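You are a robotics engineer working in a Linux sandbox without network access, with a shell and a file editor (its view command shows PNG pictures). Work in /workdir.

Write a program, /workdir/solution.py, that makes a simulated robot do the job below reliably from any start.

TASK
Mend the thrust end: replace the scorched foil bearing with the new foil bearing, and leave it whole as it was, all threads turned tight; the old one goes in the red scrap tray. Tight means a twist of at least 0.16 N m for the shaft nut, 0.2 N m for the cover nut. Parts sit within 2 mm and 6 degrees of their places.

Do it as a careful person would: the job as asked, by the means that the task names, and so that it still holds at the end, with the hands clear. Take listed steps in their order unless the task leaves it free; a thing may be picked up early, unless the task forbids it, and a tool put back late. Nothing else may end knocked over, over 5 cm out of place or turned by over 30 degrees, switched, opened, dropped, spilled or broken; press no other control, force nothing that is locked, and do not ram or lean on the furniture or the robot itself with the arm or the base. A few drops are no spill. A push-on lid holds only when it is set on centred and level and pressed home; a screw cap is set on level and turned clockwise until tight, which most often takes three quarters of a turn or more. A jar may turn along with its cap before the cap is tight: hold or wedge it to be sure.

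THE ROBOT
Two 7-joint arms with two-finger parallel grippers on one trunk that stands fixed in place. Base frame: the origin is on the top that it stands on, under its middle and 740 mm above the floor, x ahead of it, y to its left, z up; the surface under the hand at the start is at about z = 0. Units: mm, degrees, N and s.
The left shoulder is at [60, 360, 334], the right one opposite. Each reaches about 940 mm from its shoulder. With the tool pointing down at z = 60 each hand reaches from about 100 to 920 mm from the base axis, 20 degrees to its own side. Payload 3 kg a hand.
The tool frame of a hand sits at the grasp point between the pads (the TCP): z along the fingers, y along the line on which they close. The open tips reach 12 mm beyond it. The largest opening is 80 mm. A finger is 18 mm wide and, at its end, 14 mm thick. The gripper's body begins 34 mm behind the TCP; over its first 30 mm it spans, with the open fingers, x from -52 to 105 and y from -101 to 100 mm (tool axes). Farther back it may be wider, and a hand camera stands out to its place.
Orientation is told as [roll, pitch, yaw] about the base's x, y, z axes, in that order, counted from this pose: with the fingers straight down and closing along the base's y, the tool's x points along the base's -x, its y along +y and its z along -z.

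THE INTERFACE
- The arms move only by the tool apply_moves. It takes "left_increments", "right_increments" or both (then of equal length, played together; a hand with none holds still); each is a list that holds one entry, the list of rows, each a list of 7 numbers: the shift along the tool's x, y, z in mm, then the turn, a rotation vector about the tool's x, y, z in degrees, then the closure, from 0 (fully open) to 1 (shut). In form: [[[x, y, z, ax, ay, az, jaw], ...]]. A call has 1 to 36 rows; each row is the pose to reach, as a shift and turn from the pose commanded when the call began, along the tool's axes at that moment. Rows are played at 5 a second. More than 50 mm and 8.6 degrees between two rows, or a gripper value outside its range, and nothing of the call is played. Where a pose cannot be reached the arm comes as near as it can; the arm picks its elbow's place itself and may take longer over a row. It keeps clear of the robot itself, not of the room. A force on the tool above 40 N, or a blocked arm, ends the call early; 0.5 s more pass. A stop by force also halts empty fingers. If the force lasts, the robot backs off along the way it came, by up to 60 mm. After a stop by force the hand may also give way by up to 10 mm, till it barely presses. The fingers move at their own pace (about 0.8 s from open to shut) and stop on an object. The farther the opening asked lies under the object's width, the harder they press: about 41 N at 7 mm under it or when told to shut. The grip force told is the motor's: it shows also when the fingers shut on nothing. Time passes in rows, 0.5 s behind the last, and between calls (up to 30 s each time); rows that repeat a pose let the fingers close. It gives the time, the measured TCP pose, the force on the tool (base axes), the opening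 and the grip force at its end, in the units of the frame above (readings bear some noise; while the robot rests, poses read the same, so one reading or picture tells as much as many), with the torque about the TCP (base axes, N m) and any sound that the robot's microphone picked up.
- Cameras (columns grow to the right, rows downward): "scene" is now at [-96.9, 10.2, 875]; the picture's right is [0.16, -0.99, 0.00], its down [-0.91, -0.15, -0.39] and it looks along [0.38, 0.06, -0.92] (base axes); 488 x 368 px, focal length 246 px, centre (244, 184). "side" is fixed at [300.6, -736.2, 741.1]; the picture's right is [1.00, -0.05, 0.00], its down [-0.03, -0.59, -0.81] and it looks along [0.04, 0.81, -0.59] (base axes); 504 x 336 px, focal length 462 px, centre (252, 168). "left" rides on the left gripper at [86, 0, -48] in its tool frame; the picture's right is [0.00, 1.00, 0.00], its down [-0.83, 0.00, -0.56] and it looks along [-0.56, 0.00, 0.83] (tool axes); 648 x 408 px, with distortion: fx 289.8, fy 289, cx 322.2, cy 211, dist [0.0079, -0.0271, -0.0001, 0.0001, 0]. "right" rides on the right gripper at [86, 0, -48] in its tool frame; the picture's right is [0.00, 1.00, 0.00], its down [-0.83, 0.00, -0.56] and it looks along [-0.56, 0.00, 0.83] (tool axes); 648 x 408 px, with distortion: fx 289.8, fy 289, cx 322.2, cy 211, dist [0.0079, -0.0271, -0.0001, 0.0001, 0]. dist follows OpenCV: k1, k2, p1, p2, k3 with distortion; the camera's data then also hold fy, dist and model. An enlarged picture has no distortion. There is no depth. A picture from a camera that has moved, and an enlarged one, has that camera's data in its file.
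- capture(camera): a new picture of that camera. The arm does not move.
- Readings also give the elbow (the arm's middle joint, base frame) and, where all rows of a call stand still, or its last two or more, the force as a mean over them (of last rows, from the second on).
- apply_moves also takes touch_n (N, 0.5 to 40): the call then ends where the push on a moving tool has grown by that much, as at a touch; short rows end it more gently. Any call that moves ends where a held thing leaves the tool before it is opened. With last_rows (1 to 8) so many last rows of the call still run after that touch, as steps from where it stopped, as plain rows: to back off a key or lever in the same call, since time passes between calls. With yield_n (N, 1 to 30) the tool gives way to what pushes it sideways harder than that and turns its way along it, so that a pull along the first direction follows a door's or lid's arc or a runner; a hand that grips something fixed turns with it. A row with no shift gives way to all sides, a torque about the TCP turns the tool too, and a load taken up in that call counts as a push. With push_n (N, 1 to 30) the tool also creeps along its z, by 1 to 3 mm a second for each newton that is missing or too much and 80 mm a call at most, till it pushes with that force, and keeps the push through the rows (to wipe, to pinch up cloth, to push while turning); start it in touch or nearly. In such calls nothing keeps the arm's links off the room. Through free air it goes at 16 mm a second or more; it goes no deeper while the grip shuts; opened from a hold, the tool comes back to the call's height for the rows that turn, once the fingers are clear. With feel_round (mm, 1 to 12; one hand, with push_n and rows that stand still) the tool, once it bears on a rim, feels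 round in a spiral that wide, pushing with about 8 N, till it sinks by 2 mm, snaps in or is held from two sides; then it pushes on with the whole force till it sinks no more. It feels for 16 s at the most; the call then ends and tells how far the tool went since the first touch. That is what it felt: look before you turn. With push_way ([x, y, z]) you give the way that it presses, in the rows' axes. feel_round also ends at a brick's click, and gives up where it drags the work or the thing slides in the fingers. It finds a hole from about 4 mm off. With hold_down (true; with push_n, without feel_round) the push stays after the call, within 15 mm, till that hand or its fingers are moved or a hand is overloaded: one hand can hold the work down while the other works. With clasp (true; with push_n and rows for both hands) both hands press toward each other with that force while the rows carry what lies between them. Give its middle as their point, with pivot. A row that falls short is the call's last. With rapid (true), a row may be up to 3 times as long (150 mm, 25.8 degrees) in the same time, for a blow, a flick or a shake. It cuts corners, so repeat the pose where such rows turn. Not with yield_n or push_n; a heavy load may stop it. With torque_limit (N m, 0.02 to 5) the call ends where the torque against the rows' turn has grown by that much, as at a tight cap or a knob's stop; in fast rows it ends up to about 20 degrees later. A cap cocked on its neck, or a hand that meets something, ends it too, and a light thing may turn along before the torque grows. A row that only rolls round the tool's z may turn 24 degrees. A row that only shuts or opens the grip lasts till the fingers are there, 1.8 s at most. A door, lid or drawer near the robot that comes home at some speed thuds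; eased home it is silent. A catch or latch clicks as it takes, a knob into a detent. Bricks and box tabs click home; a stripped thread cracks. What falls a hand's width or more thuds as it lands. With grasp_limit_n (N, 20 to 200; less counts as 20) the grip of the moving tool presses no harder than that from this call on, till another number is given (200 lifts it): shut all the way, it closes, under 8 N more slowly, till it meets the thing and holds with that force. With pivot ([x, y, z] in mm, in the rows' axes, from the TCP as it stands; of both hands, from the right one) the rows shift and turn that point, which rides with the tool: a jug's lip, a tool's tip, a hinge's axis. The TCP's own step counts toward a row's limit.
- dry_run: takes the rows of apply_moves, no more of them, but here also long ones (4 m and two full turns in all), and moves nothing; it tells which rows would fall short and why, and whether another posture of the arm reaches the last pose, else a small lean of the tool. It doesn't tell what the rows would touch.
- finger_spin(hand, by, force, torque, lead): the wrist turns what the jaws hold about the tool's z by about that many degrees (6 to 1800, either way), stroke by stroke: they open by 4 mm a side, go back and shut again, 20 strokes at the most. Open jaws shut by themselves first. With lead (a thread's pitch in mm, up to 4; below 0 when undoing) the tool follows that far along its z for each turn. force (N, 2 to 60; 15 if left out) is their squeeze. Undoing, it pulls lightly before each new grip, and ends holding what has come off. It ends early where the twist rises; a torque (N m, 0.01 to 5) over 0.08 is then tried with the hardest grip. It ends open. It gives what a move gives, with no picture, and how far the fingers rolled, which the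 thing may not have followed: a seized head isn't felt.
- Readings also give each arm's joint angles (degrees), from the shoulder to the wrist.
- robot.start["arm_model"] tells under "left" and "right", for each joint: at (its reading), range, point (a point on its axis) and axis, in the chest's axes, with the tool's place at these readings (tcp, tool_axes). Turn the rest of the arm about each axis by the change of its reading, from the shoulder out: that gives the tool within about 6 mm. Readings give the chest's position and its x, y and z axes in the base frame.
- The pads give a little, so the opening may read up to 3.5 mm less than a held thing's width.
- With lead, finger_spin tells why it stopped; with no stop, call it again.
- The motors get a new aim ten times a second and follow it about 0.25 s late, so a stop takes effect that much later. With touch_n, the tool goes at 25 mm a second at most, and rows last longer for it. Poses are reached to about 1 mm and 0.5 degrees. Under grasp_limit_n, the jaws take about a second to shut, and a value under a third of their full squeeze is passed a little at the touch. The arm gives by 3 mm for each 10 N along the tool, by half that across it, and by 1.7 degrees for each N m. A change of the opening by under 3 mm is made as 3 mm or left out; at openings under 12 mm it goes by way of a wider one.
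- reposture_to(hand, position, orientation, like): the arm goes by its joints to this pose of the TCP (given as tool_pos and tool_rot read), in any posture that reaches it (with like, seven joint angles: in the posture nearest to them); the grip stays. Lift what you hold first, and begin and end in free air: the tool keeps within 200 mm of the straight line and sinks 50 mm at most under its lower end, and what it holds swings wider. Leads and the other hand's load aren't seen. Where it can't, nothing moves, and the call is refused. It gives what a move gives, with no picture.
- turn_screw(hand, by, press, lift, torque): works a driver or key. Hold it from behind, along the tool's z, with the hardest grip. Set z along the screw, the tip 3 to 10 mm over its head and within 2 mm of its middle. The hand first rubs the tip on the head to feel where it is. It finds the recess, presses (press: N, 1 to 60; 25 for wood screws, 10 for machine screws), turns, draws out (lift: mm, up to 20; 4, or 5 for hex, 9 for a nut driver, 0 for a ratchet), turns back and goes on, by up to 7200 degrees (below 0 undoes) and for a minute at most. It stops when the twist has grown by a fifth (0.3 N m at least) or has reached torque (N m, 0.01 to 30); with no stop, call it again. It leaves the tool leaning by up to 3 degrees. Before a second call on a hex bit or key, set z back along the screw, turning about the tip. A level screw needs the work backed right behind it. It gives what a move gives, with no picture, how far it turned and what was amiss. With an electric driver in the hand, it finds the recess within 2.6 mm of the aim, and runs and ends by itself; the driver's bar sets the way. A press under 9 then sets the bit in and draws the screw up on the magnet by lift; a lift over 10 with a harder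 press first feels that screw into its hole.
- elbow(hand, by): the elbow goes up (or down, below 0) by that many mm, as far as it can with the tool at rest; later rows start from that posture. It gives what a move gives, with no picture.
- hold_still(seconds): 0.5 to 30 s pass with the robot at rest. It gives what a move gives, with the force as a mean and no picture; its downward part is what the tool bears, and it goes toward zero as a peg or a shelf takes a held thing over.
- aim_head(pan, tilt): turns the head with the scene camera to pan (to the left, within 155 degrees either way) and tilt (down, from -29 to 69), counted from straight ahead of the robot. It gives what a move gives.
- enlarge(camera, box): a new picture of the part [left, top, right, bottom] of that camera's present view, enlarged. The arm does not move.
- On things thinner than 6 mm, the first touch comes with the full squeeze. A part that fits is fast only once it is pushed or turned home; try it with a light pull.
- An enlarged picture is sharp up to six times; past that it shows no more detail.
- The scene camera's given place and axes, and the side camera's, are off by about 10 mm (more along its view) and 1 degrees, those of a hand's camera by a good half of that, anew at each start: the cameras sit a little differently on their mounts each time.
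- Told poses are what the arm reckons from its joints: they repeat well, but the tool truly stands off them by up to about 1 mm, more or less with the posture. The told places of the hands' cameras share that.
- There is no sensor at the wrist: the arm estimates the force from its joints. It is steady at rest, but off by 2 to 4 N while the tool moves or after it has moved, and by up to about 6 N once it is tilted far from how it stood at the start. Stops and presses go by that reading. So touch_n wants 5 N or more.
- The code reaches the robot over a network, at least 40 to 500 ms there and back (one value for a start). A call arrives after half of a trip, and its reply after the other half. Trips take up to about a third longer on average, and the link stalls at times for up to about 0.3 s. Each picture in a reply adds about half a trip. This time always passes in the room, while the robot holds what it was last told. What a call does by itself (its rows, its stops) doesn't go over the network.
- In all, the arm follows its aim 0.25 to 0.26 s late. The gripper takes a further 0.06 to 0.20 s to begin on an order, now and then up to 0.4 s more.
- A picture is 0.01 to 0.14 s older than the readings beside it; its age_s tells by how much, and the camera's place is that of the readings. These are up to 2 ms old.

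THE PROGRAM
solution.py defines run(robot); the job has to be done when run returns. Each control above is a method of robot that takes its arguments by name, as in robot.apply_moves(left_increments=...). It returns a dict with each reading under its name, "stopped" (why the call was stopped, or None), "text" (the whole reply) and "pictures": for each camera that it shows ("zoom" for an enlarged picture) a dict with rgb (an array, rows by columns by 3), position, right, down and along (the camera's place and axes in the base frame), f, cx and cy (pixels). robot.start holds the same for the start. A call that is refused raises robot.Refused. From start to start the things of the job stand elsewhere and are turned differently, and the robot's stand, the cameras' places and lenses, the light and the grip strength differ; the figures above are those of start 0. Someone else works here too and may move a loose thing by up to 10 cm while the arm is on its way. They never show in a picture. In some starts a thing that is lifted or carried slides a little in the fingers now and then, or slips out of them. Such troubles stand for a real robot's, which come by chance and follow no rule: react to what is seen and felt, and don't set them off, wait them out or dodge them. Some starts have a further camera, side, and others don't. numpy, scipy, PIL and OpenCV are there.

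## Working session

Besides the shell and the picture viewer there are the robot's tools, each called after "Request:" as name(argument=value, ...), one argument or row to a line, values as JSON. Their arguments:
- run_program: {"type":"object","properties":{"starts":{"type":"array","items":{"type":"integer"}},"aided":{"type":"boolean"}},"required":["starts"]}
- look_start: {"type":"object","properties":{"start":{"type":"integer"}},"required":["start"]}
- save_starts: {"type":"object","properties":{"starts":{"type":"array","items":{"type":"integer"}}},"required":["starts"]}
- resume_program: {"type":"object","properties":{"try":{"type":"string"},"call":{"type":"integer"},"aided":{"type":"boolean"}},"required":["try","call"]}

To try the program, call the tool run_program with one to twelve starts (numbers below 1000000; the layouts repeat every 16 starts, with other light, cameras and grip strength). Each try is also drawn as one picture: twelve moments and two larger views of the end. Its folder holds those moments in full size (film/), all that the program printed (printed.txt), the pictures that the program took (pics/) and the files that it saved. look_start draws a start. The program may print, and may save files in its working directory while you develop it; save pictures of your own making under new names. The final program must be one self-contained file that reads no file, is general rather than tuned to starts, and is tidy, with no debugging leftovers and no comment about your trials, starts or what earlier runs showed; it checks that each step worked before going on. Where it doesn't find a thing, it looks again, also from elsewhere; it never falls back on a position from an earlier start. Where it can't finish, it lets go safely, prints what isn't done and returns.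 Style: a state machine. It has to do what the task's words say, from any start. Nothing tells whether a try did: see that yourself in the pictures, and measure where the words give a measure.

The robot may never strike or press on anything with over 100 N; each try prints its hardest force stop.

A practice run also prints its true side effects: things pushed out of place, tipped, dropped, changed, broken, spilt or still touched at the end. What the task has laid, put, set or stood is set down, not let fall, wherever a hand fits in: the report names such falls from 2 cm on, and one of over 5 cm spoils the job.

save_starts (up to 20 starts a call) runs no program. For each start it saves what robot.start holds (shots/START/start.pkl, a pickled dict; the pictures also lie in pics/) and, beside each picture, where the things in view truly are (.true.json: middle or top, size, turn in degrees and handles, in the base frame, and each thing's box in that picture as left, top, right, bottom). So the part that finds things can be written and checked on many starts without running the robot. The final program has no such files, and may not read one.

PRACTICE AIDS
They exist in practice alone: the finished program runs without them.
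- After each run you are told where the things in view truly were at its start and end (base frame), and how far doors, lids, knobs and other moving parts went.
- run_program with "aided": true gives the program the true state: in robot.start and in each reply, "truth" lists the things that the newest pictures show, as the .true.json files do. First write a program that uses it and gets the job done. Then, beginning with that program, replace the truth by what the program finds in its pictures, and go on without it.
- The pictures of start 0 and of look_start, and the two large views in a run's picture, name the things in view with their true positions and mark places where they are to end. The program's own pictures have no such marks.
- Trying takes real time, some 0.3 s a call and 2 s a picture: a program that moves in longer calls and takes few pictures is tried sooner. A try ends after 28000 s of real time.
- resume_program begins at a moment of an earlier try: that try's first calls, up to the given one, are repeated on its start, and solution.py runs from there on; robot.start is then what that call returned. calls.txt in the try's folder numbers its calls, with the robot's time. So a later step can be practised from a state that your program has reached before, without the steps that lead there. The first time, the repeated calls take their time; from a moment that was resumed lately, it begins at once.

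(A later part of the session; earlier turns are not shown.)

```bash
cd /workdir; wc -l dev/src/*.py; cat dev/src/00_head.py dev/src/10_view.py dev/src/20_shapes.py
```

```text
   73 dev/src/00_head.py
   73 dev/src/10_view.py
  181 dev/src/20_shapes.py
   67 dev/src/30_bench.py
  191 dev/src/40_arm.py
  166 dev/src/50_room.py
  629 dev/src/60_job.py
 1380 total
"""Mend the thrust end: swap the scorched foil bearing for the new one and build the end up again.

Units are mm, degrees and N, in the robot's base frame. A tool pose is the vector
[x, y, z, yaw, lean about x, lean about y]; its yaw is not wrapped, so it follows the wrist's range.
"""
from collections import Counter
from enum import Enum, auto

import cv2
import numpy as np
from scipy.optimize import least_squares
from scipy.spatial.transform import Rotation

UP = np.array([0.0, 0.0, 1.0])
TOOL_DOWN = np.diag([-1.0, 1.0, -1.0])
NO_MOUNT = np.zeros(6)


def turn(vector):
    """Matrix of a rotation vector in degrees."""
    return Rotation.from_rotvec(vector, degrees=True).as_matrix()


def heading(vector):
    return np.degrees(np.arctan2(vector[1], vector[0]))


def direction(angle):
    angle = np.radians(angle)
    return np.stack([np.cos(angle), np.sin(angle), np.zeros_like(angle)], -1)


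def gap(a, b):
    """Level distance between two places."""
    return np.linalg.norm(np.asarray(a)[..., :2] - np.asarray(b)[..., :2], axis=-1)


def lattice(*axes):
    return np.stack(np.meshgrid(*axes, indexing="ij"), -1).reshape(-1, len(axes))


def disc(radius):
    """Round kernel; the radius is in cells."""
    return cv2.getStructuringElement(cv2.MORPH_ELLIPSE, (2 * int(round(radius)) + 1,) * 2)


class Frame:
    """Where a thing is: the middle of its foot, and its axes."""

    def __init__(self, place, axes=np.eye(3)):
        self.place, self.axes = np.array(place, float), np.array(axes, float)

    def __matmul__(self, other):
        return Frame(self.outward(other.place), self.axes @ other.axes)

    def inverse(self):
        return Frame(-self.place @ self.axes, self.axes.T)

    def outward(self, points):
        return np.asarray(points, float) @ self.axes.T + self.place

    def inward(self, points):
        return (np.asarray(points, float) - self.place) @ self.axes

    @property
    def yaw(self):
        return heading(self.axes[:, 0])

    @property
    def tilt(self):
        return np.degrees(np.arccos(np.clip(self.axes[2, 2], -1, 1)))


# ------------------------------------------------------------------ pictures

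class View:
    """A picture and its camera. `mount` corrects the told camera pose (mm and degrees, camera axes)."""

    def __init__(self, picture, mount=NO_MOUNT, tool=None, opening=0.0):
        self.picture, self.tool, self.opening = picture, tool, opening
        self.rgb = picture["rgb"]
        told = Rotation.from_matrix(np.column_stack([picture[k] for k in ("right", "down", "along")]))
        self.camera = Frame(picture["position"], told.as_matrix()) @ Frame(mount[:3], turn(mount[3:]))
        self.focal = np.array([picture["f"], picture.get("fy", picture["f"])])
        self.centre = np.array([picture["cx"], picture["cy"]]) - 0.5
        self.k1, self.k2 = picture.get("dist", (0.0, 0.0))[:2]
        self.size = np.array(self.rgb.shape[1::-1])
        self._edges = {}

    def remounted(self, mount):
        return View(self.picture, mount, self.tool, self.opening)

    def project(self, points):
        local = self.camera.inward(points)
        flat = local[..., :2] / np.maximum(local[..., 2:], 1e-3)
        r2 = np.minimum(flat[..., :1] ** 2 + flat[..., 1:] ** 2, 2.0)
        return flat * (1 + r2 * (self.k1 + r2 * self.k2)) * self.focal + self.centre

    def shows(self, points, border=3):
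        pixels = self.project(points)
        return ((pixels >= border) & (pixels <= self.size - 1 - border)).all(-1)

    def pixel_size(self, point):
        return max(self.camera.inward(point)[2], 1.0) / self.focal[0]

    def sample(self, image, points):
        """Values of an image of this view's size at a two-way array of points; zero outside it."""
        pixels = np.clip(self.project(points), -9, 9999).astype(np.float32)
        return cv2.remap(image, pixels[..., 0], pixels[..., 1], cv2.INTER_LINEAR)

    def tones(self, blur):
        return cv2.GaussianBlur(np.log(self.rgb.astype(np.float32) + 12), (0, 0), blur)

    def edges(self, blur):
        """Structure tensor (xx, xy, yy) of the colour gradient, scaled to the height of a step."""
        if blur not in self._edges:
            gx, gy = (cv2.Sobel(self.tones(blur), cv2.CV_32F, d, 1 - d, scale=0.31 * blur) for d in (1, 0))
            self._edges[blur] = np.dstack([(a * b).mean(-1) for a, b in ((gx, gx), (gx, gy), (gy, gy))])
        return self._edges[blur]

    def colours(self):
        """Masks of the colours that matter, judged against the brown top in the same wide picture."""
        tones = self.tones(0.7)
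        warm, pink, light = tones[..., 0] - tones[..., 2], tones[..., 0] - tones[..., 1], tones.mean(-1)
        brown = (warm > 0.25) & (pink > 0.3 * warm) & (pink < 0.75 * warm)
        if brown.mean() > 0.02:
            warm, pink, light = (c - np.median(c[brown]) for c in (warm, pink, light))
        else:
            warm, pink, light = warm - 0.5, pink - 0.24, light - np.median(light)
        rose = pink - 0.48 * warm
        tensor = self.edges(1.5)
        smooth = tensor[..., 0] + tensor[..., 2] < 0.15 ** 2
        plain = (abs(warm + 0.5) < 0.3) & (abs(rose) < 0.11)
        masks = {
            "smooth": smooth,
            "top": smooth & (abs(warm) < 0.25) & (abs(rose) < 0.07) & (light > -0.7),
            "red": (rose > 0.14) & (warm > 0.1),
            "green": (rose < -0.13) & (warm < -0.25),
            "blue": warm < -0.9,
            "brass": (warm > 0.15) & (rose < -0.1),
            "dark": (warm < -0.15) & (warm > -0.95) & (light < -0.25),
            "grey": plain,
        }
        return {name: mask.astype(np.float32) for name, mask in masks.items()}


# ------------------------------------------------------------------ shapes, and fitting them to pictures

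def arc(radius, z, x=0.0, y=0.0, start=0.0, end=360.0):
    count = max(int((end - start) / 360 * (28 + 2.5 * radius)), 3)
    return radius * direction(np.linspace(start, end, count)) + [x, y, z]


def rounded(corners, z):
    """Closed outline around a ring of (x, y, radius) circles, in steps of about 2 mm."""
    rim = np.vstack([arc(r, z, x, y) for x, y, r in corners])
    rim = rim[cv2.convexHull(rim[:, :2].astype(np.float32), returnPoints=False)[:, 0]]
    rim = np.vstack([rim, rim[:1]])
    along = np.r_[0, np.cumsum(np.linalg.norm(np.diff(rim, axis=0), axis=1))]
    steps = np.linspace(0, along[-1], int(along[-1] / 2))
    return np.column_stack([np.interp(steps, along, c) for c in rim.T])


class Shape:
    """A turned body, given by its (radius, height) profile, with further visible lines on it.

    `paint` lists (colour, inner radius, outer radius, height) of the rings by which it is spotted.
    """
    CELL = 0.1

    def __init__(self, profile, lines=(), paint=(), is_round=True):
        self.profile, self.paint, self.is_round = np.array(profile, float), paint, is_round
        lines = [arc(r, z) for r, z in profile if r > 0] + list(lines)
        self.points = np.vstack([(line[1:] + line[:-1]) / 2 for line in lines])
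        self.tangents = np.vstack([np.diff(line, axis=0) for line in lines])
        self.radius, self.height = gap(self.points, (0, 0)).max(), self.points[:, 2].max()
        section = np.zeros((int(self.height / self.CELL) + 9, int(self.radius / self.CELL) + 9), np.uint8)
        cv2.fillPoly(section, [np.round(self.profile / self.CELL).astype(np.int32) + [0, 4]], 1)
        self.section = cv2.erode(section, disc(2)) > 0

    def contains(self, points):
        row = np.clip(points[..., 2] / self.CELL + 4.5, 0, self.section.shape[0] - 1).astype(int)
        column = np.minimum(gap(points, (0, 0)) / self.CELL + 0.5, self.section.shape[1] - 1).astype(int)
        return self.section[row, column]

    def outline(self, frame, view):
        """The edge points that the view shows of this shape, and their normals in the picture."""
        eye = frame.inward(view.camera.place)
        points, tangents = [self.points], [self.tangents]
        for (r, z0), (r1, z1) in zip(self.profile[:-1], self.profile[1:]):
            if r == r1 and z0 - z1 > 3 and gap(eye, (0, 0)) > 1.5 * r:
                heights = np.arange(z1 + 0.5, z0, max(1.0, (z0 - z1) / 16))[:, None] * UP
                for side in (-1, 1):
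                    points.append(r * direction(heading(eye) + side * np.degrees(np.arccos(r / gap(eye, (0, 0))))) + heights)
                    tangents.append(np.tile(UP, (len(heights), 1)))
        points, tangents = np.vstack(points), np.vstack(tangents)
        sight = (eye - points) / np.linalg.norm(eye - points, axis=1, keepdims=True)
        rays = points[:, None] + sight[:, None] * np.geomspace(0.5, 70, 60)[:, None]
        seen = ~self.contains(rays).any(1) & view.shows(frame.outward(points))
        if view.tool is not None:
            x, y, z = np.moveaxis(view.tool.inward(frame.outward(rays)), -1, 0)
            seen &= ~((abs(x) < 9.5) & (abs(y) > view.opening / 2 - 0.3) & (z < 12.5)
                      & (abs(y) < view.opening / 2 + 15)).any(1)
        points, tangents = frame.outward(points[seen]), tangents[seen] @ frame.axes.T
        along = view.project(points + 0.02 * tangents) - view.project(points)
        along /= np.linalg.norm(along, axis=1, keepdims=True) + 1e-12
        return points, np.column_stack([-along[:, 1], along[:, 0]])


FAIR_MATCH = 0.2
STUD_OFFSET = 53.0
STUD_TOP, SHAFT_TOP, HOUSING_TOP, HOUSING_RADIUS = 146.2, 116.8, 70.0, 66.0
PLATE_HALF, PLATE_TOP = 85.0, 8.0
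TRAY_HALF, TRAY_RIM, TRAY_FLOOR = np.array([66.5, 61.5]), 36.0, 4.0


def thumb_nut(bore, colour):
    profile = [(bore + 1, 0), (bore, 1), (bore, 14), (bore + 1, 15), (12, 15), (13, 14), (13, 6), (8, 6), (8, 0)]
    return Shape(profile, paint=[(colour, 6, 11, 15)])


def foil_bearing(marks, colour):
    profile = [(7.6, 0), (7.6, 30), (25, 30), (25, 16), (17.5, 16), (17.5, 0)]
    return Shape(profile, [arc(r, 30) for r in marks], [(colour, 12, 23, 30)])


def tray_rim(inset):
    x, y = TRAY_HALF - 12
    return rounded([(sx * x, sy * y, 12 - inset) for sx in (-1, 1) for sy in (-1, 1)], TRAY_RIM)


COVER_NUT, SHAFT_NUT = thumb_nut(3.3, "dark"), thumb_nut(4.3, "brass")
OLD_BEARING, NEW_BEARING = foil_bearing((10.9, 14.8, 18.1, 21.1, 24.0), "grey"), foil_bearing((10.9, 24.0), "green")
RUNNER = Shape([(7.3, 0), (7.3, 19), (8.3, 20), (11, 20), (12, 19), (12, 6), (26, 6), (27, 5), (27, 1), (26, 0)],
               paint=[("dark", 0, 11, 20), ("grey", 15, 25, 6)])
COVER = Shape([(0, 50), (0, 80), (11.5, 80), (12.9, 78.5), (12.9, 58), (0, 58)],
              [rounded([(-STUD_OFFSET, 0, 13), (0, 0, 35), (STUD_OFFSET, 0, 13)], 58),
               arc(3.5, 58, -STUD_OFFSET), arc(3.5, 58, STUD_OFFSET)],
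              [("dark", 0, 10, 80), ("blue", 22, 32, 58)], is_round=False)
TRAY = Shape([(0, 0), (0, TRAY_FLOOR)], [tray_rim(0), tray_rim(4.5)], [("red", 0, 70, 28)], is_round=False)


def match(view, points, normals, pivot, moves, blur):
    """How well the outline lies on edges after each of the moves (shift and small turn about pivot)."""
    if len(points) < 20:
        return np.zeros(len(moves))
    turns = Rotation.from_rotvec(moves[:, 3:], degrees=True).as_matrix()
    moved = (points - pivot) @ turns.transpose(0, 2, 1) + (pivot + moves[:, :3])[:, None]
    xx, xy, yy = np.moveaxis(view.sample(view.edges(blur), moved), -1, 0)
    nx, ny = normals.T.astype(np.float32)
    across = np.maximum(xx * nx * nx + 2 * xy * nx * ny + yy * ny * ny, 0)
    strength = np.sqrt(across) - np.sqrt(np.maximum(xx + yy - across, 0))
    return np.sqrt(np.clip(strength, 0, 0.8)).mean(1)


def fit(views, shape, frame, span, axes=np.eye(3)):
    """Best frame of the shape near `frame`, and how well it matches (0 to 0.9).

    span: how far to search along and about `axes`, in mm and degrees; zero holds that freedom.
    """
    span = np.array(span, float)
    per_mm = np.r_[1, 1, 1, [np.degrees(1 / shape.radius)] * 3]
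    random = np.random.default_rng(0)

    def best_moves(moves, width, stride):
        """The moves in order of merit, with edges blurred to about `width` mm, and the best frame."""
        pivot = frame.outward(shape.height * UP)
        in_base = np.hstack([moves[:, :3] @ axes.T, moves[:, 3:] @ axes.T])
        scores = np.zeros(len(moves))
        for view, (points, normals) in zip(views, outlines):
            blur = float(np.clip(1.4 ** np.round(np.log(width / view.pixel_size(pivot)) / np.log(1.4)), 1, 8))
            for k in range(0, len(moves), 2000):
                scores[k:k + 2000] += match(view, points[::stride], normals[::stride], pivot, in_base[k:k + 2000], blur)
        order = np.argsort(-scores)
        shift, spin = in_base[order[0], :3], turn(in_base[order[0], 3:])
        best = Frame(pivot + shift + spin @ (frame.place - pivot), spin @ frame.axes)
        return moves[order], best, scores[order[0]] / len(views)

    step = 0.7
    while np.prod(2 * np.floor(span / per_mm / step) + 1) > 9000:
        step *= 1.15
    outlines = [shape.outline(frame, view) for view in views]
    grid = lattice(*[np.arange(-n, n + 1) for n in np.floor(span / per_mm / step)]) * per_mm * step
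    _, frame, score = best_moves(grid, 0.6 * step, 3)
    for width in (0.4 * step, 0.12):
        outlines = [shape.outline(frame, view) for view in views]
        mean, spread = np.zeros(6), np.diag((per_mm * 2 * width * (span > 0)) ** 2)
        for _ in range(9):
            moves = np.vstack([mean, random.multivariate_normal(mean, spread, 40 * np.count_nonzero(span) + 1)])
            moves, best, score = best_moves(moves * (span > 0), width, 2 if width > 0.12 else 1)
            elite = moves[:len(moves) // 6 + 1]
            spread = 0.3 * spread + 0.7 * (elite - mean).T @ (elite - mean) / len(elite)
            mean = elite.mean(0)
        frame = best
    return frame, score


def calibrate(views, anchor, features, mount):
    """The camera's mount and the frame `anchor` that best explain the views, and the mean miss in mm.

    features: (shape, frame) of the things that are fixed in the anchor's frame.
    """
    def moved(change):
        return Frame(anchor.place + [*change[:2], 0], turn(change[2] * UP) @ anchor.axes)

    def misses(values):
        frame = moved(values[6:])
        off = [(view.remounted(values[:6]).project(frame.outward(top)) - pixel) * view.pixel_size(frame.outward(top))
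               for view, top, pixel in sightings]
        return np.concatenate([*off, values * np.repeat([0.02, 0.15, 0.001], 3)])

    values = np.r_[mount, 0, 0, 0]
    for span in (18, 2.5):
        sightings = []
        for view in (view.remounted(values[:6]) for view in views):
            for shape, local in features:
                frame, top = moved(values[6:]) @ local, shape.height * UP
                if view.shows(frame.outward(top), 25):
                    frame, score = fit([view], shape, frame, [span, span, 0, 0, 0, 0])
                    if score > FAIR_MATCH:
                        sightings.append((view, local.outward(top), view.project(frame.outward(top))))
        if len(sightings) < max(4, len(views) * len(features) / 2):
            return mount, anchor, np.inf
        values = least_squares(misses, values, loss="soft_l1", f_scale=0.3).x
    return values[:6], moved(values[6:]), abs(misses(values)[:-9]).mean()
```

```bash
cd /workdir; cat dev/src/30_bench.py dev/src/40_arm.py
```

```text
# ------------------------------------------------------------------ the bench top

CELL = 2.5
BENCH_LOW, BENCH_HIGH = np.array([-60.0, -700.0]), np.array([780.0, 700.0])
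BENCH_SHAPE = tuple(((BENCH_HIGH - BENCH_LOW) / CELL).astype(int))
CELLS = np.dstack([BENCH_LOW + CELL * np.dstack(np.indices(BENCH_SHAPE)), np.zeros(BENCH_SHAPE)])
TALLEST = 300.0
MARGINS = (3, 6, 10, 15, 22, 30)


def cell_of(points):
    index = np.round((np.asarray(points)[..., :2] - BENCH_LOW) / CELL).astype(int)
    return np.clip(index[..., 0], 0, BENCH_SHAPE[0] - 1), np.clip(index[..., 1], 0, BENCH_SHAPE[1] - 1)


def ring_mean(image, inner, outer):
    reach = int(outer / CELL)
    radii = CELL * np.hypot(*(np.indices((2 * reach + 1,) * 2) - reach))
    kernel = ((radii >= inner) & (radii <= outer)).astype(np.float32)
    return cv2.filter2D(image, -1, kernel / kernel.sum(), borderType=cv2.BORDER_CONSTANT)


def spot(views, shape, support=0.0, within=True, count=4):
    """Likely places of a shape that stands at height `support`, by its colours, the best first."""
    around = shape.radius + 12 if support < PLATE_TOP else 1.5 * PLATE_HALF
    scores = []
    for view in views:
        colours = view.colours()
        score = 0.4 + 0.6 * np.minimum(ring_mean(view.sample(colours["top"], CELLS), around, around + 20) / 0.35, 1)
        for colour, inner, outer, z in shape.paint:
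            score *= ring_mean(view.sample(colours[colour], CELLS + (support + z) * UP), inner, outer)
        scores.append(score * within)
    best, votes = np.max(scores, 0), sum(cv2.dilate(score, disc(5)) for score in scores)
    places = []
    for _ in range(count):
        near = gap(CELLS, CELLS.reshape(-1, 3)[votes.argmax()]) < 25
        if (best * near).max() < 0.2:
            break
        places.append(CELLS.reshape(-1, 3)[(best * near).argmax()] + support * UP)
        votes[gap(CELLS, places[-1]) < 2 * shape.radius + 15] = 0
    return places


def carve(views, known):
    """Where the top is bare, and how high unknown things may stand on it.

    Space is empty wherever some view looks through it at the bare top or at one of the `known` point clouds.
    """
    cells = CELLS[::2, ::2]
    levels = np.arange(0, TALLEST + 1, 15)
    bare = np.zeros(BENCH_SHAPE, bool)
    empty = np.zeros((len(levels), *cells.shape[:2]), bool)
    for view in views:
        top = cv2.morphologyEx(view.colours()["top"], cv2.MORPH_OPEN, disc(4))
        bare |= view.sample(top, CELLS) > 0.5
        clear = top.copy()
        for cloud in known:
            if view.shows(cloud).any():
                cv2.fillConvexPoly(clear, cv2.convexHull(view.project(cloud).astype(np.int32)), 1.0)
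        clear = cv2.dilate(clear, disc(2))
        for k, z in enumerate(levels):
            empty[k] |= view.sample(clear, cells + z * UP) > 0.5
    empty[-1] = True
    heights = cv2.medianBlur(levels[empty.argmax(0)].astype(np.float32), 3)
    return bare, np.kron(heights, np.ones((2, 2), np.float32))


# ------------------------------------------------------------------ the arms

MOST_ROWS = 36
WIDEST = 80.0
ROLL_RANGE = 150.0
PLAY = np.array([0.6, 0.6, 0.8, 0.4, 0.4, 0.4])     # how far the tool may rest from its aim


class Trouble(Exception):
    """A step did not work; the text says what was seen or felt."""


def pose_at(place, yaw, lean=(0, 0)):
    return np.array([*place, yaw, *lean], float)


def at_height(pose, z):
    return np.array([*pose[:2], z, *pose[3:]])


def tool_axes(poses):
    lean = np.concatenate([poses[..., 4:], np.zeros_like(poses[..., :1])], -1)
    return turn(lean) @ turn(poses[..., 3:4] * UP) @ TOOL_DOWN


def pose_of(tool, near_yaw):
    hinge = np.cross(tool.axes[:, 2], UP)
    sine = np.linalg.norm(hinge)
    lean = hinge / max(sine, 1e-12) * np.degrees(np.arctan2(sine, -tool.axes[2, 2]))
    yaw = heading((turn(-lean) @ tool.axes @ TOOL_DOWN)[:, 0])
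    return pose_at(tool.place, yaw + 360 * np.round((near_yaw - yaw) / 360), lean[:2])


def hand_points(opening):
    """The underside of fingers, palm, camera and flange, in tool axes."""
    finger = [(x, side * (opening / 2 + y), z) for x in (-9, 0, 9) for side in (-1, 1)
              for y, z in ((0, 12), (7, 12), (14, 12), (20, -10), (27, -25))]
    length = np.linspace(-101, 101, 35)
    flange = lattice(np.arange(-45, 46, 5.0), np.arange(-45, 46, 5.0), [-108])
    return np.vstack([finger, lattice(np.linspace(-23, 23, 9), length, [-34]), lattice([-29, 29], length, [-70]),
                      lattice(np.linspace(-53, -27, 6), np.linspace(-18, 18, 7), [-45]),
                      lattice(np.linspace(70, 108, 7), np.linspace(-14, 14, 5), [-50]),
                      lattice(np.linspace(27, 70, 8), [-4, 4], [-72]),
                      flange[(gap(flange, (0, 0)) < 48) & (abs(flange[:, 0]) > 25)]])


class Arm:
    """One arm with its hand and camera. `aim` is the pose last commanded, `pose` the one last measured."""

    def __init__(self, robot, name):
        start = robot.start
        self.robot, self.name, self.side = robot, name, 1 if name == "right" else -1
        model = start["arm_model"][name]
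        self.shoulder = Frame(start["chest position"], np.transpose(start["chest axes"])).outward(model["point"][0])
        self.wrist_middle = np.mean(model["range"][6])
        self.read(start)
        self.aim, self.opening = self.pose.copy(), WIDEST
        self.first_tool, self.first_picture = self.tool, start["pictures"][name]
        self.mount, self.calibrated = NO_MOUNT, False
        self.load, self.parked = None, False
        rest = self.shoulder * [1, 1, 0] + 540 * direction(-105.0 * self.side) + 500 * UP
        self.rest = pose_at(rest, self.middle_yaw(rest))

    def read(self, reply):
        value = lambda key: np.array(reply[f"{self.name}_{key}"], float)
        axes = Rotation.from_euler("xyz", value("tool_rot"), degrees=True).as_matrix() @ TOOL_DOWN
        self.tool = Frame(value("tool_pos"), axes)
        self.pose = pose_of(self.tool, self.azimuth(self.tool.place) - self.side * value("joint angles")[6])
        self.force, self.twist, self.width = value("contact_force"), value("ft_torque")[2], value("gripper_width")

    def azimuth(self, place):
        return heading(np.asarray(place)[:2] - self.shoulder[:2])

    def middle_yaw(self, place):
        return self.azimuth(place) - self.side * self.wrist_middle

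    def stances(self, place, pitches=(0,)):
        """Poses at a place for all yaws of the wrist, each pitched about the line on which the fingers close."""
        yaw, pitch = lattice(self.middle_yaw(place) + np.arange(-ROLL_RANGE, ROLL_RANGE + 1, 10), pitches).T
        return np.column_stack([np.tile(place, (len(yaw), 1)), yaw, pitch[:, None] * direction(yaw + 90)[:, :2]])

    def body(self, poses, opening):
        """Points of hand, load, wrist and forearm for each of the poses."""
        points = hand_points(opening)
        if self.load is not None:
            points = np.vstack([points, self.load.in_hand.outward(self.load.underside)])
        axes = tool_axes(poses)
        hand = points @ axes.transpose(0, 2, 1) + poses[:, None, :3]
        inward, aside = lattice(np.arange(0, 301, 25.0), np.linspace(-1, 1, 9)).T
        back = direction(heading((self.shoulder - poses[:, :3]).T))[:, None]
        wrist = ((poses[:, :3] - 152 * axes[:, :, 2])[:, None] + inward[:, None] * back
                 + (aside * np.interp(inward, (0, 50), (50, 130)))[:, None] * np.cross(UP, back)
                 + 0.5 * np.maximum(inward - 160, 0)[:, None] * UP)
        return np.concatenate([hand, wrist], 1)

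    def stretch(self, poses):
        """Distance from the shoulder to the wrist's centre."""
        top = poses[:, :3] - 207 * tool_axes(poses)[:, :, 2] - self.shoulder
        return np.hypot(gap(top, (0, 0)) - 88, top[:, 2])

    def path(self, start, goals, step, angle):
        """Poses through the goals, swinging round the shoulder, at most `step` mm and `angle` degrees apart."""
        poses = []
        for goal in goals:
            a, b = (np.array([gap(p, self.shoulder), self.azimuth(p), *p[2:]]) for p in (start, goal))
            change = b - a
            length = np.linalg.norm([change[0], np.radians(change[1]) * max(a[0], b[0]), change[2]])
            count = int(np.ceil(max(length / step, (abs(change[3]) + np.hypot(*change[4:])) / angle, 1e-3)))
            for radius, azimuth, *rest in a + change * np.arange(1, count + 1)[:, None] / count:
                poses.append(np.array([*(self.shoulder + radius * direction(azimuth))[:2], *rest]))
            start = goal
        return poses

    def rows(self, poses):
        base = Frame(self.aim[:3], tool_axes(self.aim))
        rows, last = [], np.zeros(3)
        for pose in poses:
            vector = Rotation.from_matrix(base.axes.T @ tool_axes(pose)).as_rotvec(degrees=True)
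            axis = vector / max(np.linalg.norm(vector), 1e-9)
            last = vector + 360 * axis * np.round((last - vector) @ axis / 360)
            rows.append(np.round([*base.inward(pose[:3]), *last, 1 - self.opening / WIDEST], 4).tolist())
        return {f"{self.name}_increments": [rows]}

    def reaches(self, goals):
        for coarseness in (1, 1.5, 2.5, 4):
            poses = self.path(self.aim, goals, 50 * coarseness, 15 * coarseness)
            if len(poses) <= MOST_ROWS:
                break
        try:
            return "every row is in reach" in self.robot.dry_run(**self.rows(poses))["text"]
        except self.robot.Refused:
            return False

    def play(self, poses, **options):
        """Run through the poses. True if a touch that was asked for ended the run; any other stop is Trouble."""
        for first in range(0, len(poses), MOST_ROWS):
            part = poses[first:first + MOST_ROWS]
            reply = self.robot.apply_moves(**self.rows(part), **options)
            self.read(reply)
            stop = reply["stopped"]
            if stop and "as much as was asked" in reply["text"]:
                self.aim = at_height(part[-1], self.pose[2])
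                return True
            if stop or "out of reach" in reply["text"]:
                self.aim = self.pose.copy()
                raise Trouble(f"the {self.name} arm stopped short: {stop or 'out of reach'}")
            self.aim = self.pose.copy() if "push_n" in options else part[-1].copy()
        return False

    def move(self, *goals):
        """Move through free air. Rows count from the aim, so its drift from the measured pose is taken out."""
        poses = self.path(self.aim, goals, 30 if self.load else 45, 8.2)
        self.play(poses + poses[-1:])
        drift = self.pose - self.aim
        self.aim += drift - 0.75 * np.clip(drift, -PLAY, PLAY)

    def slide_to(self, z, step=2.0):
        """Go straight up or down, `step` mm a row, whatever holds the tool back."""
        poses = self.path(self.aim, [at_height(self.aim, z)], step, 8.2)
        self.play(poses + poses[-1:])

    def feel_down(self, z, step=1.4):
        """Go straight down to z, slowly. True if the tool met something first."""
        return self.play(self.path(self.aim, [at_height(self.aim, z)], step, 8.2), touch_n=8)

    def set_opening(self, opening):
        self.opening = opening
        self.play([self.aim, self.aim])

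    def roll(self, opening, yaw, z):
        """Bring the fingers to the opening, then roll the hand to the yaw and on to the height z."""
        self.opening = opening
        poses = self.path(self.aim, [pose_at((*self.aim[:2], z), yaw, self.aim[4:])], 1, 23.5)
        self.play([self.aim] + poses + poses[-1:])

    def holds(self, part):
        return abs(self.width - part.width) < 3.5

    def look(self, point=None, radius=None):
        """A view from the hand: whole, or enlarged to about `radius` mm round a point."""
        if point is None:
            reply = self.robot.capture(camera=self.name)
        else:
            lens = View(self.first_picture, self.mount)
            point = self.first_tool.outward(self.tool.inward(point))
            half = lens.size / 2 * np.clip(radius / lens.pixel_size(point) / (lens.size[1] / 2), 1 / 6, 1)
            middle = np.clip(lens.project(point), half, lens.size - half)
            reply = self.robot.enlarge(camera=self.name, box=[int(v) for v in (*(middle - half), *(middle + half))])
        return View(reply["pictures"][self.name if point is None else "zoom"], self.mount, self.tool, self.width)
```

```bash
cd /workdir; cat dev/src/50_room.py
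```

```text
# ------------------------------------------------------------------ what stands where, and ways round it

HOME, PERCHED, HELD = "in its seat", "on its post, but not home", "in the hand"
LOOSE, SCRAPPED, LOST = "lying loose", "in the scrap tray", "not found"
ON_POST = (HOME, PERCHED)
THREAD_LENGTH, THREAD_PITCH = 7.0, 1.0


class Part:
    """A part of the job.

    seat: its foot in the fixture's frame; entry: the foot's height where it first meets its post;
    grip: the grasp point's height over its foot; width, opening: the fingers on it and clear of it;
    twist: how tight it has to be, if it is a nut.
    """

    def __init__(self, name, shape, seat, entry, grip, width, opening, twist=None, status=HOME):
        self.name, self.shape, self.seat, self.entry = name, shape, np.array(seat, float), entry
        self.grip, self.width, self.opening, self.twist = grip, width, opening, twist
        self.status, self.frame, self.in_hand = status, None, None
        self.rest = self.seat[2] + (THREAD_LENGTH if twist else 0)
        self.underside = np.vstack([arc(r, 0) for r in np.arange(shape.radius, 0, -12)])


def distance_to_segment(points, a, b):
    along = np.clip((points - a) @ (b - a) / ((b - a) @ (b - a)), 0, 1)
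    return np.linalg.norm(points - a - along[..., None] * (b - a), axis=-1)


class Room:
    """The bench as known so far. It judges hand poses by the room they leave and finds the ways between them."""

    def __init__(self, arms, head, parts):
        self.parts = parts
        self.fixture = self.tray = None
        self.bare = np.zeros(BENCH_SHAPE, bool)
        self.unknown = np.full(BENCH_SHAPE, TALLEST, np.float32)
        self.robot_parts = [(np.zeros(3), 100 * UP, 55), (100 * UP, np.array(head, float), 30)]
        for arm in arms:
            foot = arm.shoulder * [1, 1, 0]
            self.robot_parts += [(foot, arm.shoulder + 40 * UP, 65), (foot + [0, 0, 45], foot + [-70, 0, 45], 92)]
        self.by_robot = self.robot_gap(CELLS) < 75

    def robot_gap(self, points):
        return np.min([distance_to_segment(points, a, b) - radius for a, b, radius in self.robot_parts], 0)

    def survey(self, views):
        def block(frame, half, top):
            return frame.outward(lattice([-half[0], half[0]], [-half[1], half[1]], [0, top]))

        known = [block(part.frame, [part.shape.radius + 3] * 2, part.shape.height) for part in self.loose_parts()]
        if self.tray:
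            known.append(block(self.tray, TRAY_HALF + 3, TRAY_RIM))
        if self.fixture:
            known.append(np.vstack([block(self.fixture, [PLATE_HALF] * 2, 15), block(self.fixture, (68, 35), 152),
                                    self.fixture.outward(arc(HOUSING_RADIUS + 3, HOUSING_TOP))]))
        self.bare, self.unknown = carve(views, known)
        self.unknown[self.by_robot | (CELLS[..., 0] < 30)] = 0

    def loose_parts(self):
        return [part for part in self.parts if part.status in (LOOSE, SCRAPPED)]

    def heights(self, without=None):
        heights = self.unknown.copy()

        def rise(where, z):
            heights[where] = np.maximum(heights[where], z)

        if self.fixture:
            x, y, _ = np.moveaxis(abs(self.fixture.inward(CELLS)), -1, 0)
            rise(np.maximum(x, y) < PLATE_HALF, PLATE_TOP)
            rise(np.hypot(x - PLATE_HALF + 13, y - PLATE_HALF + 13) < 10, PLATE_TOP + 9)
            rise(np.hypot(x, y) < HOUSING_RADIUS, HOUSING_TOP)
            rise(np.hypot(x, y) < 8, SHAFT_TOP)
            rise(np.hypot(x - STUD_OFFSET, y) < 4, STUD_TOP)
        if self.tray:
            inside = (TRAY_HALF - abs(self.tray.inward(CELLS)[..., :2])).min(-1)
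            rise((inside > 0) & (inside < 8), TRAY_RIM)
        for part in self.parts:
            if part is not without and part.frame and part.status not in (HELD, LOST):
                points = part.frame.outward(part.shape.points)
                mask = np.zeros(BENCH_SHAPE, np.uint8)
                cv2.fillConvexPoly(mask, cv2.convexHull(np.column_stack(cell_of(points)[::-1]).astype(np.int32)), 1)
                rise(mask > 0, points[:, 2].max())
        return heights

    def margins(self, body, above, without):
        """For each pose's body, the largest of MARGINS by which it clears all that stands higher than `above`."""
        heights, cells = self.heights(without), cell_of(body)
        margins = np.zeros(len(body))
        for margin in MARGINS:
            under = cv2.dilate(heights, disc(margin / CELL))[cells]
            margins[((body[..., 2] > under + 2) | (under <= above + 1)).all(1)] = margin
        return margins

    def clear_heights(self, arm, poses):
        """For each pose, the height of the grasp point at which the arm passes over everything."""
        body = arm.body(poses, max(arm.opening, arm.width))
        under = cv2.dilate(self.heights(), disc(15 / CELL))[cell_of(body)]
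        return (under - body[..., 2]).max(1) + poses[:, 2] + 18

    def route(self, arm, goal):
        """Straight up, across on a taut line over all that is in the way, and straight down to the goal."""
        if gap(arm.aim, goal) < 4 and abs(arm.aim[3:] - goal[3:]).max() < 3:
            return [at_height(goal, max(goal[2], arm.aim[2])), goal]
        poses = np.array([arm.aim] + arm.path(arm.aim, [goal], 15, 8))
        poses[:, 2] = np.maximum(poses[:, 2], self.clear_heights(arm, poses))
        corners = [0]
        while corners[-1] < len(poses) - 1:
            ahead = np.arange(corners[-1] + 1, len(poses))
            corners.append(ahead[np.argmax((poses[ahead, 2] - poses[corners[-1], 2] - 0.5) / (ahead - corners[-1]))])
        return [poses[0], *poses[corners], poses[-1], goal]

    def choose(self, arm, poses, costs, opening, above=0.0, without=None, tries=30):
        """The best of the poses that leaves room round the hand and that the arm can get to from above, or None."""
        body = arm.body(poses, opening)
        margins, stretch = self.margins(body, above, without), arm.stretch(poses)
        costs = (costs + np.interp(margins, (3, 10, 30), (60, 22, 0)) + 0.03 * abs(poses[:, 3] - arm.aim[3])
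                 + 0.7 * np.maximum(65 - self.robot_gap(body[:, ::5]).min(1), 0)
                 + np.maximum(215 - stretch, 0) + np.maximum(stretch - 690, 0))
        costs[(margins == 0) | (stretch < 185) | (stretch > 730) | (body[..., 2].min(1) < -1)] = np.inf
        for _ in range(tries):
            best = costs.argmin()
            if np.isinf(costs[best]):
                break
            pose = poses[best]
            if arm.reaches(self.route(arm, at_height(pose, pose[2] + 90)) + [pose]):
                return pose
            costs[(abs(poses - pose) <= [20, 20, 20, 12, 7, 7]).all(1)] += 15
            costs[best] = np.inf
        return None

    def free_spots(self, part, arms):
        """Bare places to stand a part on, near the fixture and well within the reach of these arms."""
        cells, radius = CELLS[::4, ::4], part.shape.radius
        room, headroom = (CELL * cv2.distanceTransform(free.astype(np.uint8), cv2.DIST_L2, 5)[::4, ::4]
                          for free in (self.bare, self.unknown < 45))
        good = (room > radius + 25) & (gap(cells, self.fixture.place) > 135 + radius) & (self.robot_gap(cells) > 120)
        good &= gap(cells, self.tray.place) > 120 + radius
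        for other in self.loose_parts():
            good &= gap(cells, other.frame.place) > radius + other.shape.radius + 50
        for arm in arms:
            good &= (gap(cells, arm.shoulder) > 290) & (gap(cells, arm.shoulder) < 600)
        costs = (gap(cells, self.fixture.place) + 1.5 * np.maximum(radius + 140 - headroom, 0)
                 + 1.5 * np.maximum(200 - self.robot_gap(cells), 0))
        while good.any():
            place = cells[good][costs[good].argmin()]
            good &= gap(cells, place) > 45
            yield place

    def is_bare(self, view, place, carried):
        """Whether a wide view from the hand that carries a part still shows the bare top round a place."""
        top, shown = view.colours()["top"], np.ones(view.rgb.shape[:2], np.float32)
        fingers = view.tool.outward(lattice([-10, 10], np.array([-1, 1]) * (view.opening / 2 + 18), [-15, 13]))
        load = (view.tool @ carried.in_hand).outward(np.vstack([carried.shape.points, carried.underside]))
        for cloud in (fingers, load):
            cv2.fillConvexPoly(shown, cv2.convexHull(view.project(cloud).astype(np.int32)), 0.0)
        seen = view.sample(cv2.erode(shown, disc(8)), CELLS) > 0.9
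        seen &= gap(CELLS, place) < carried.shape.radius + 25
        covered = seen & (view.sample(top, CELLS) < 0.5)
        if covered.sum() * CELL ** 2 < 250:
            return True
        self.bare &= ~covered
        return False
```

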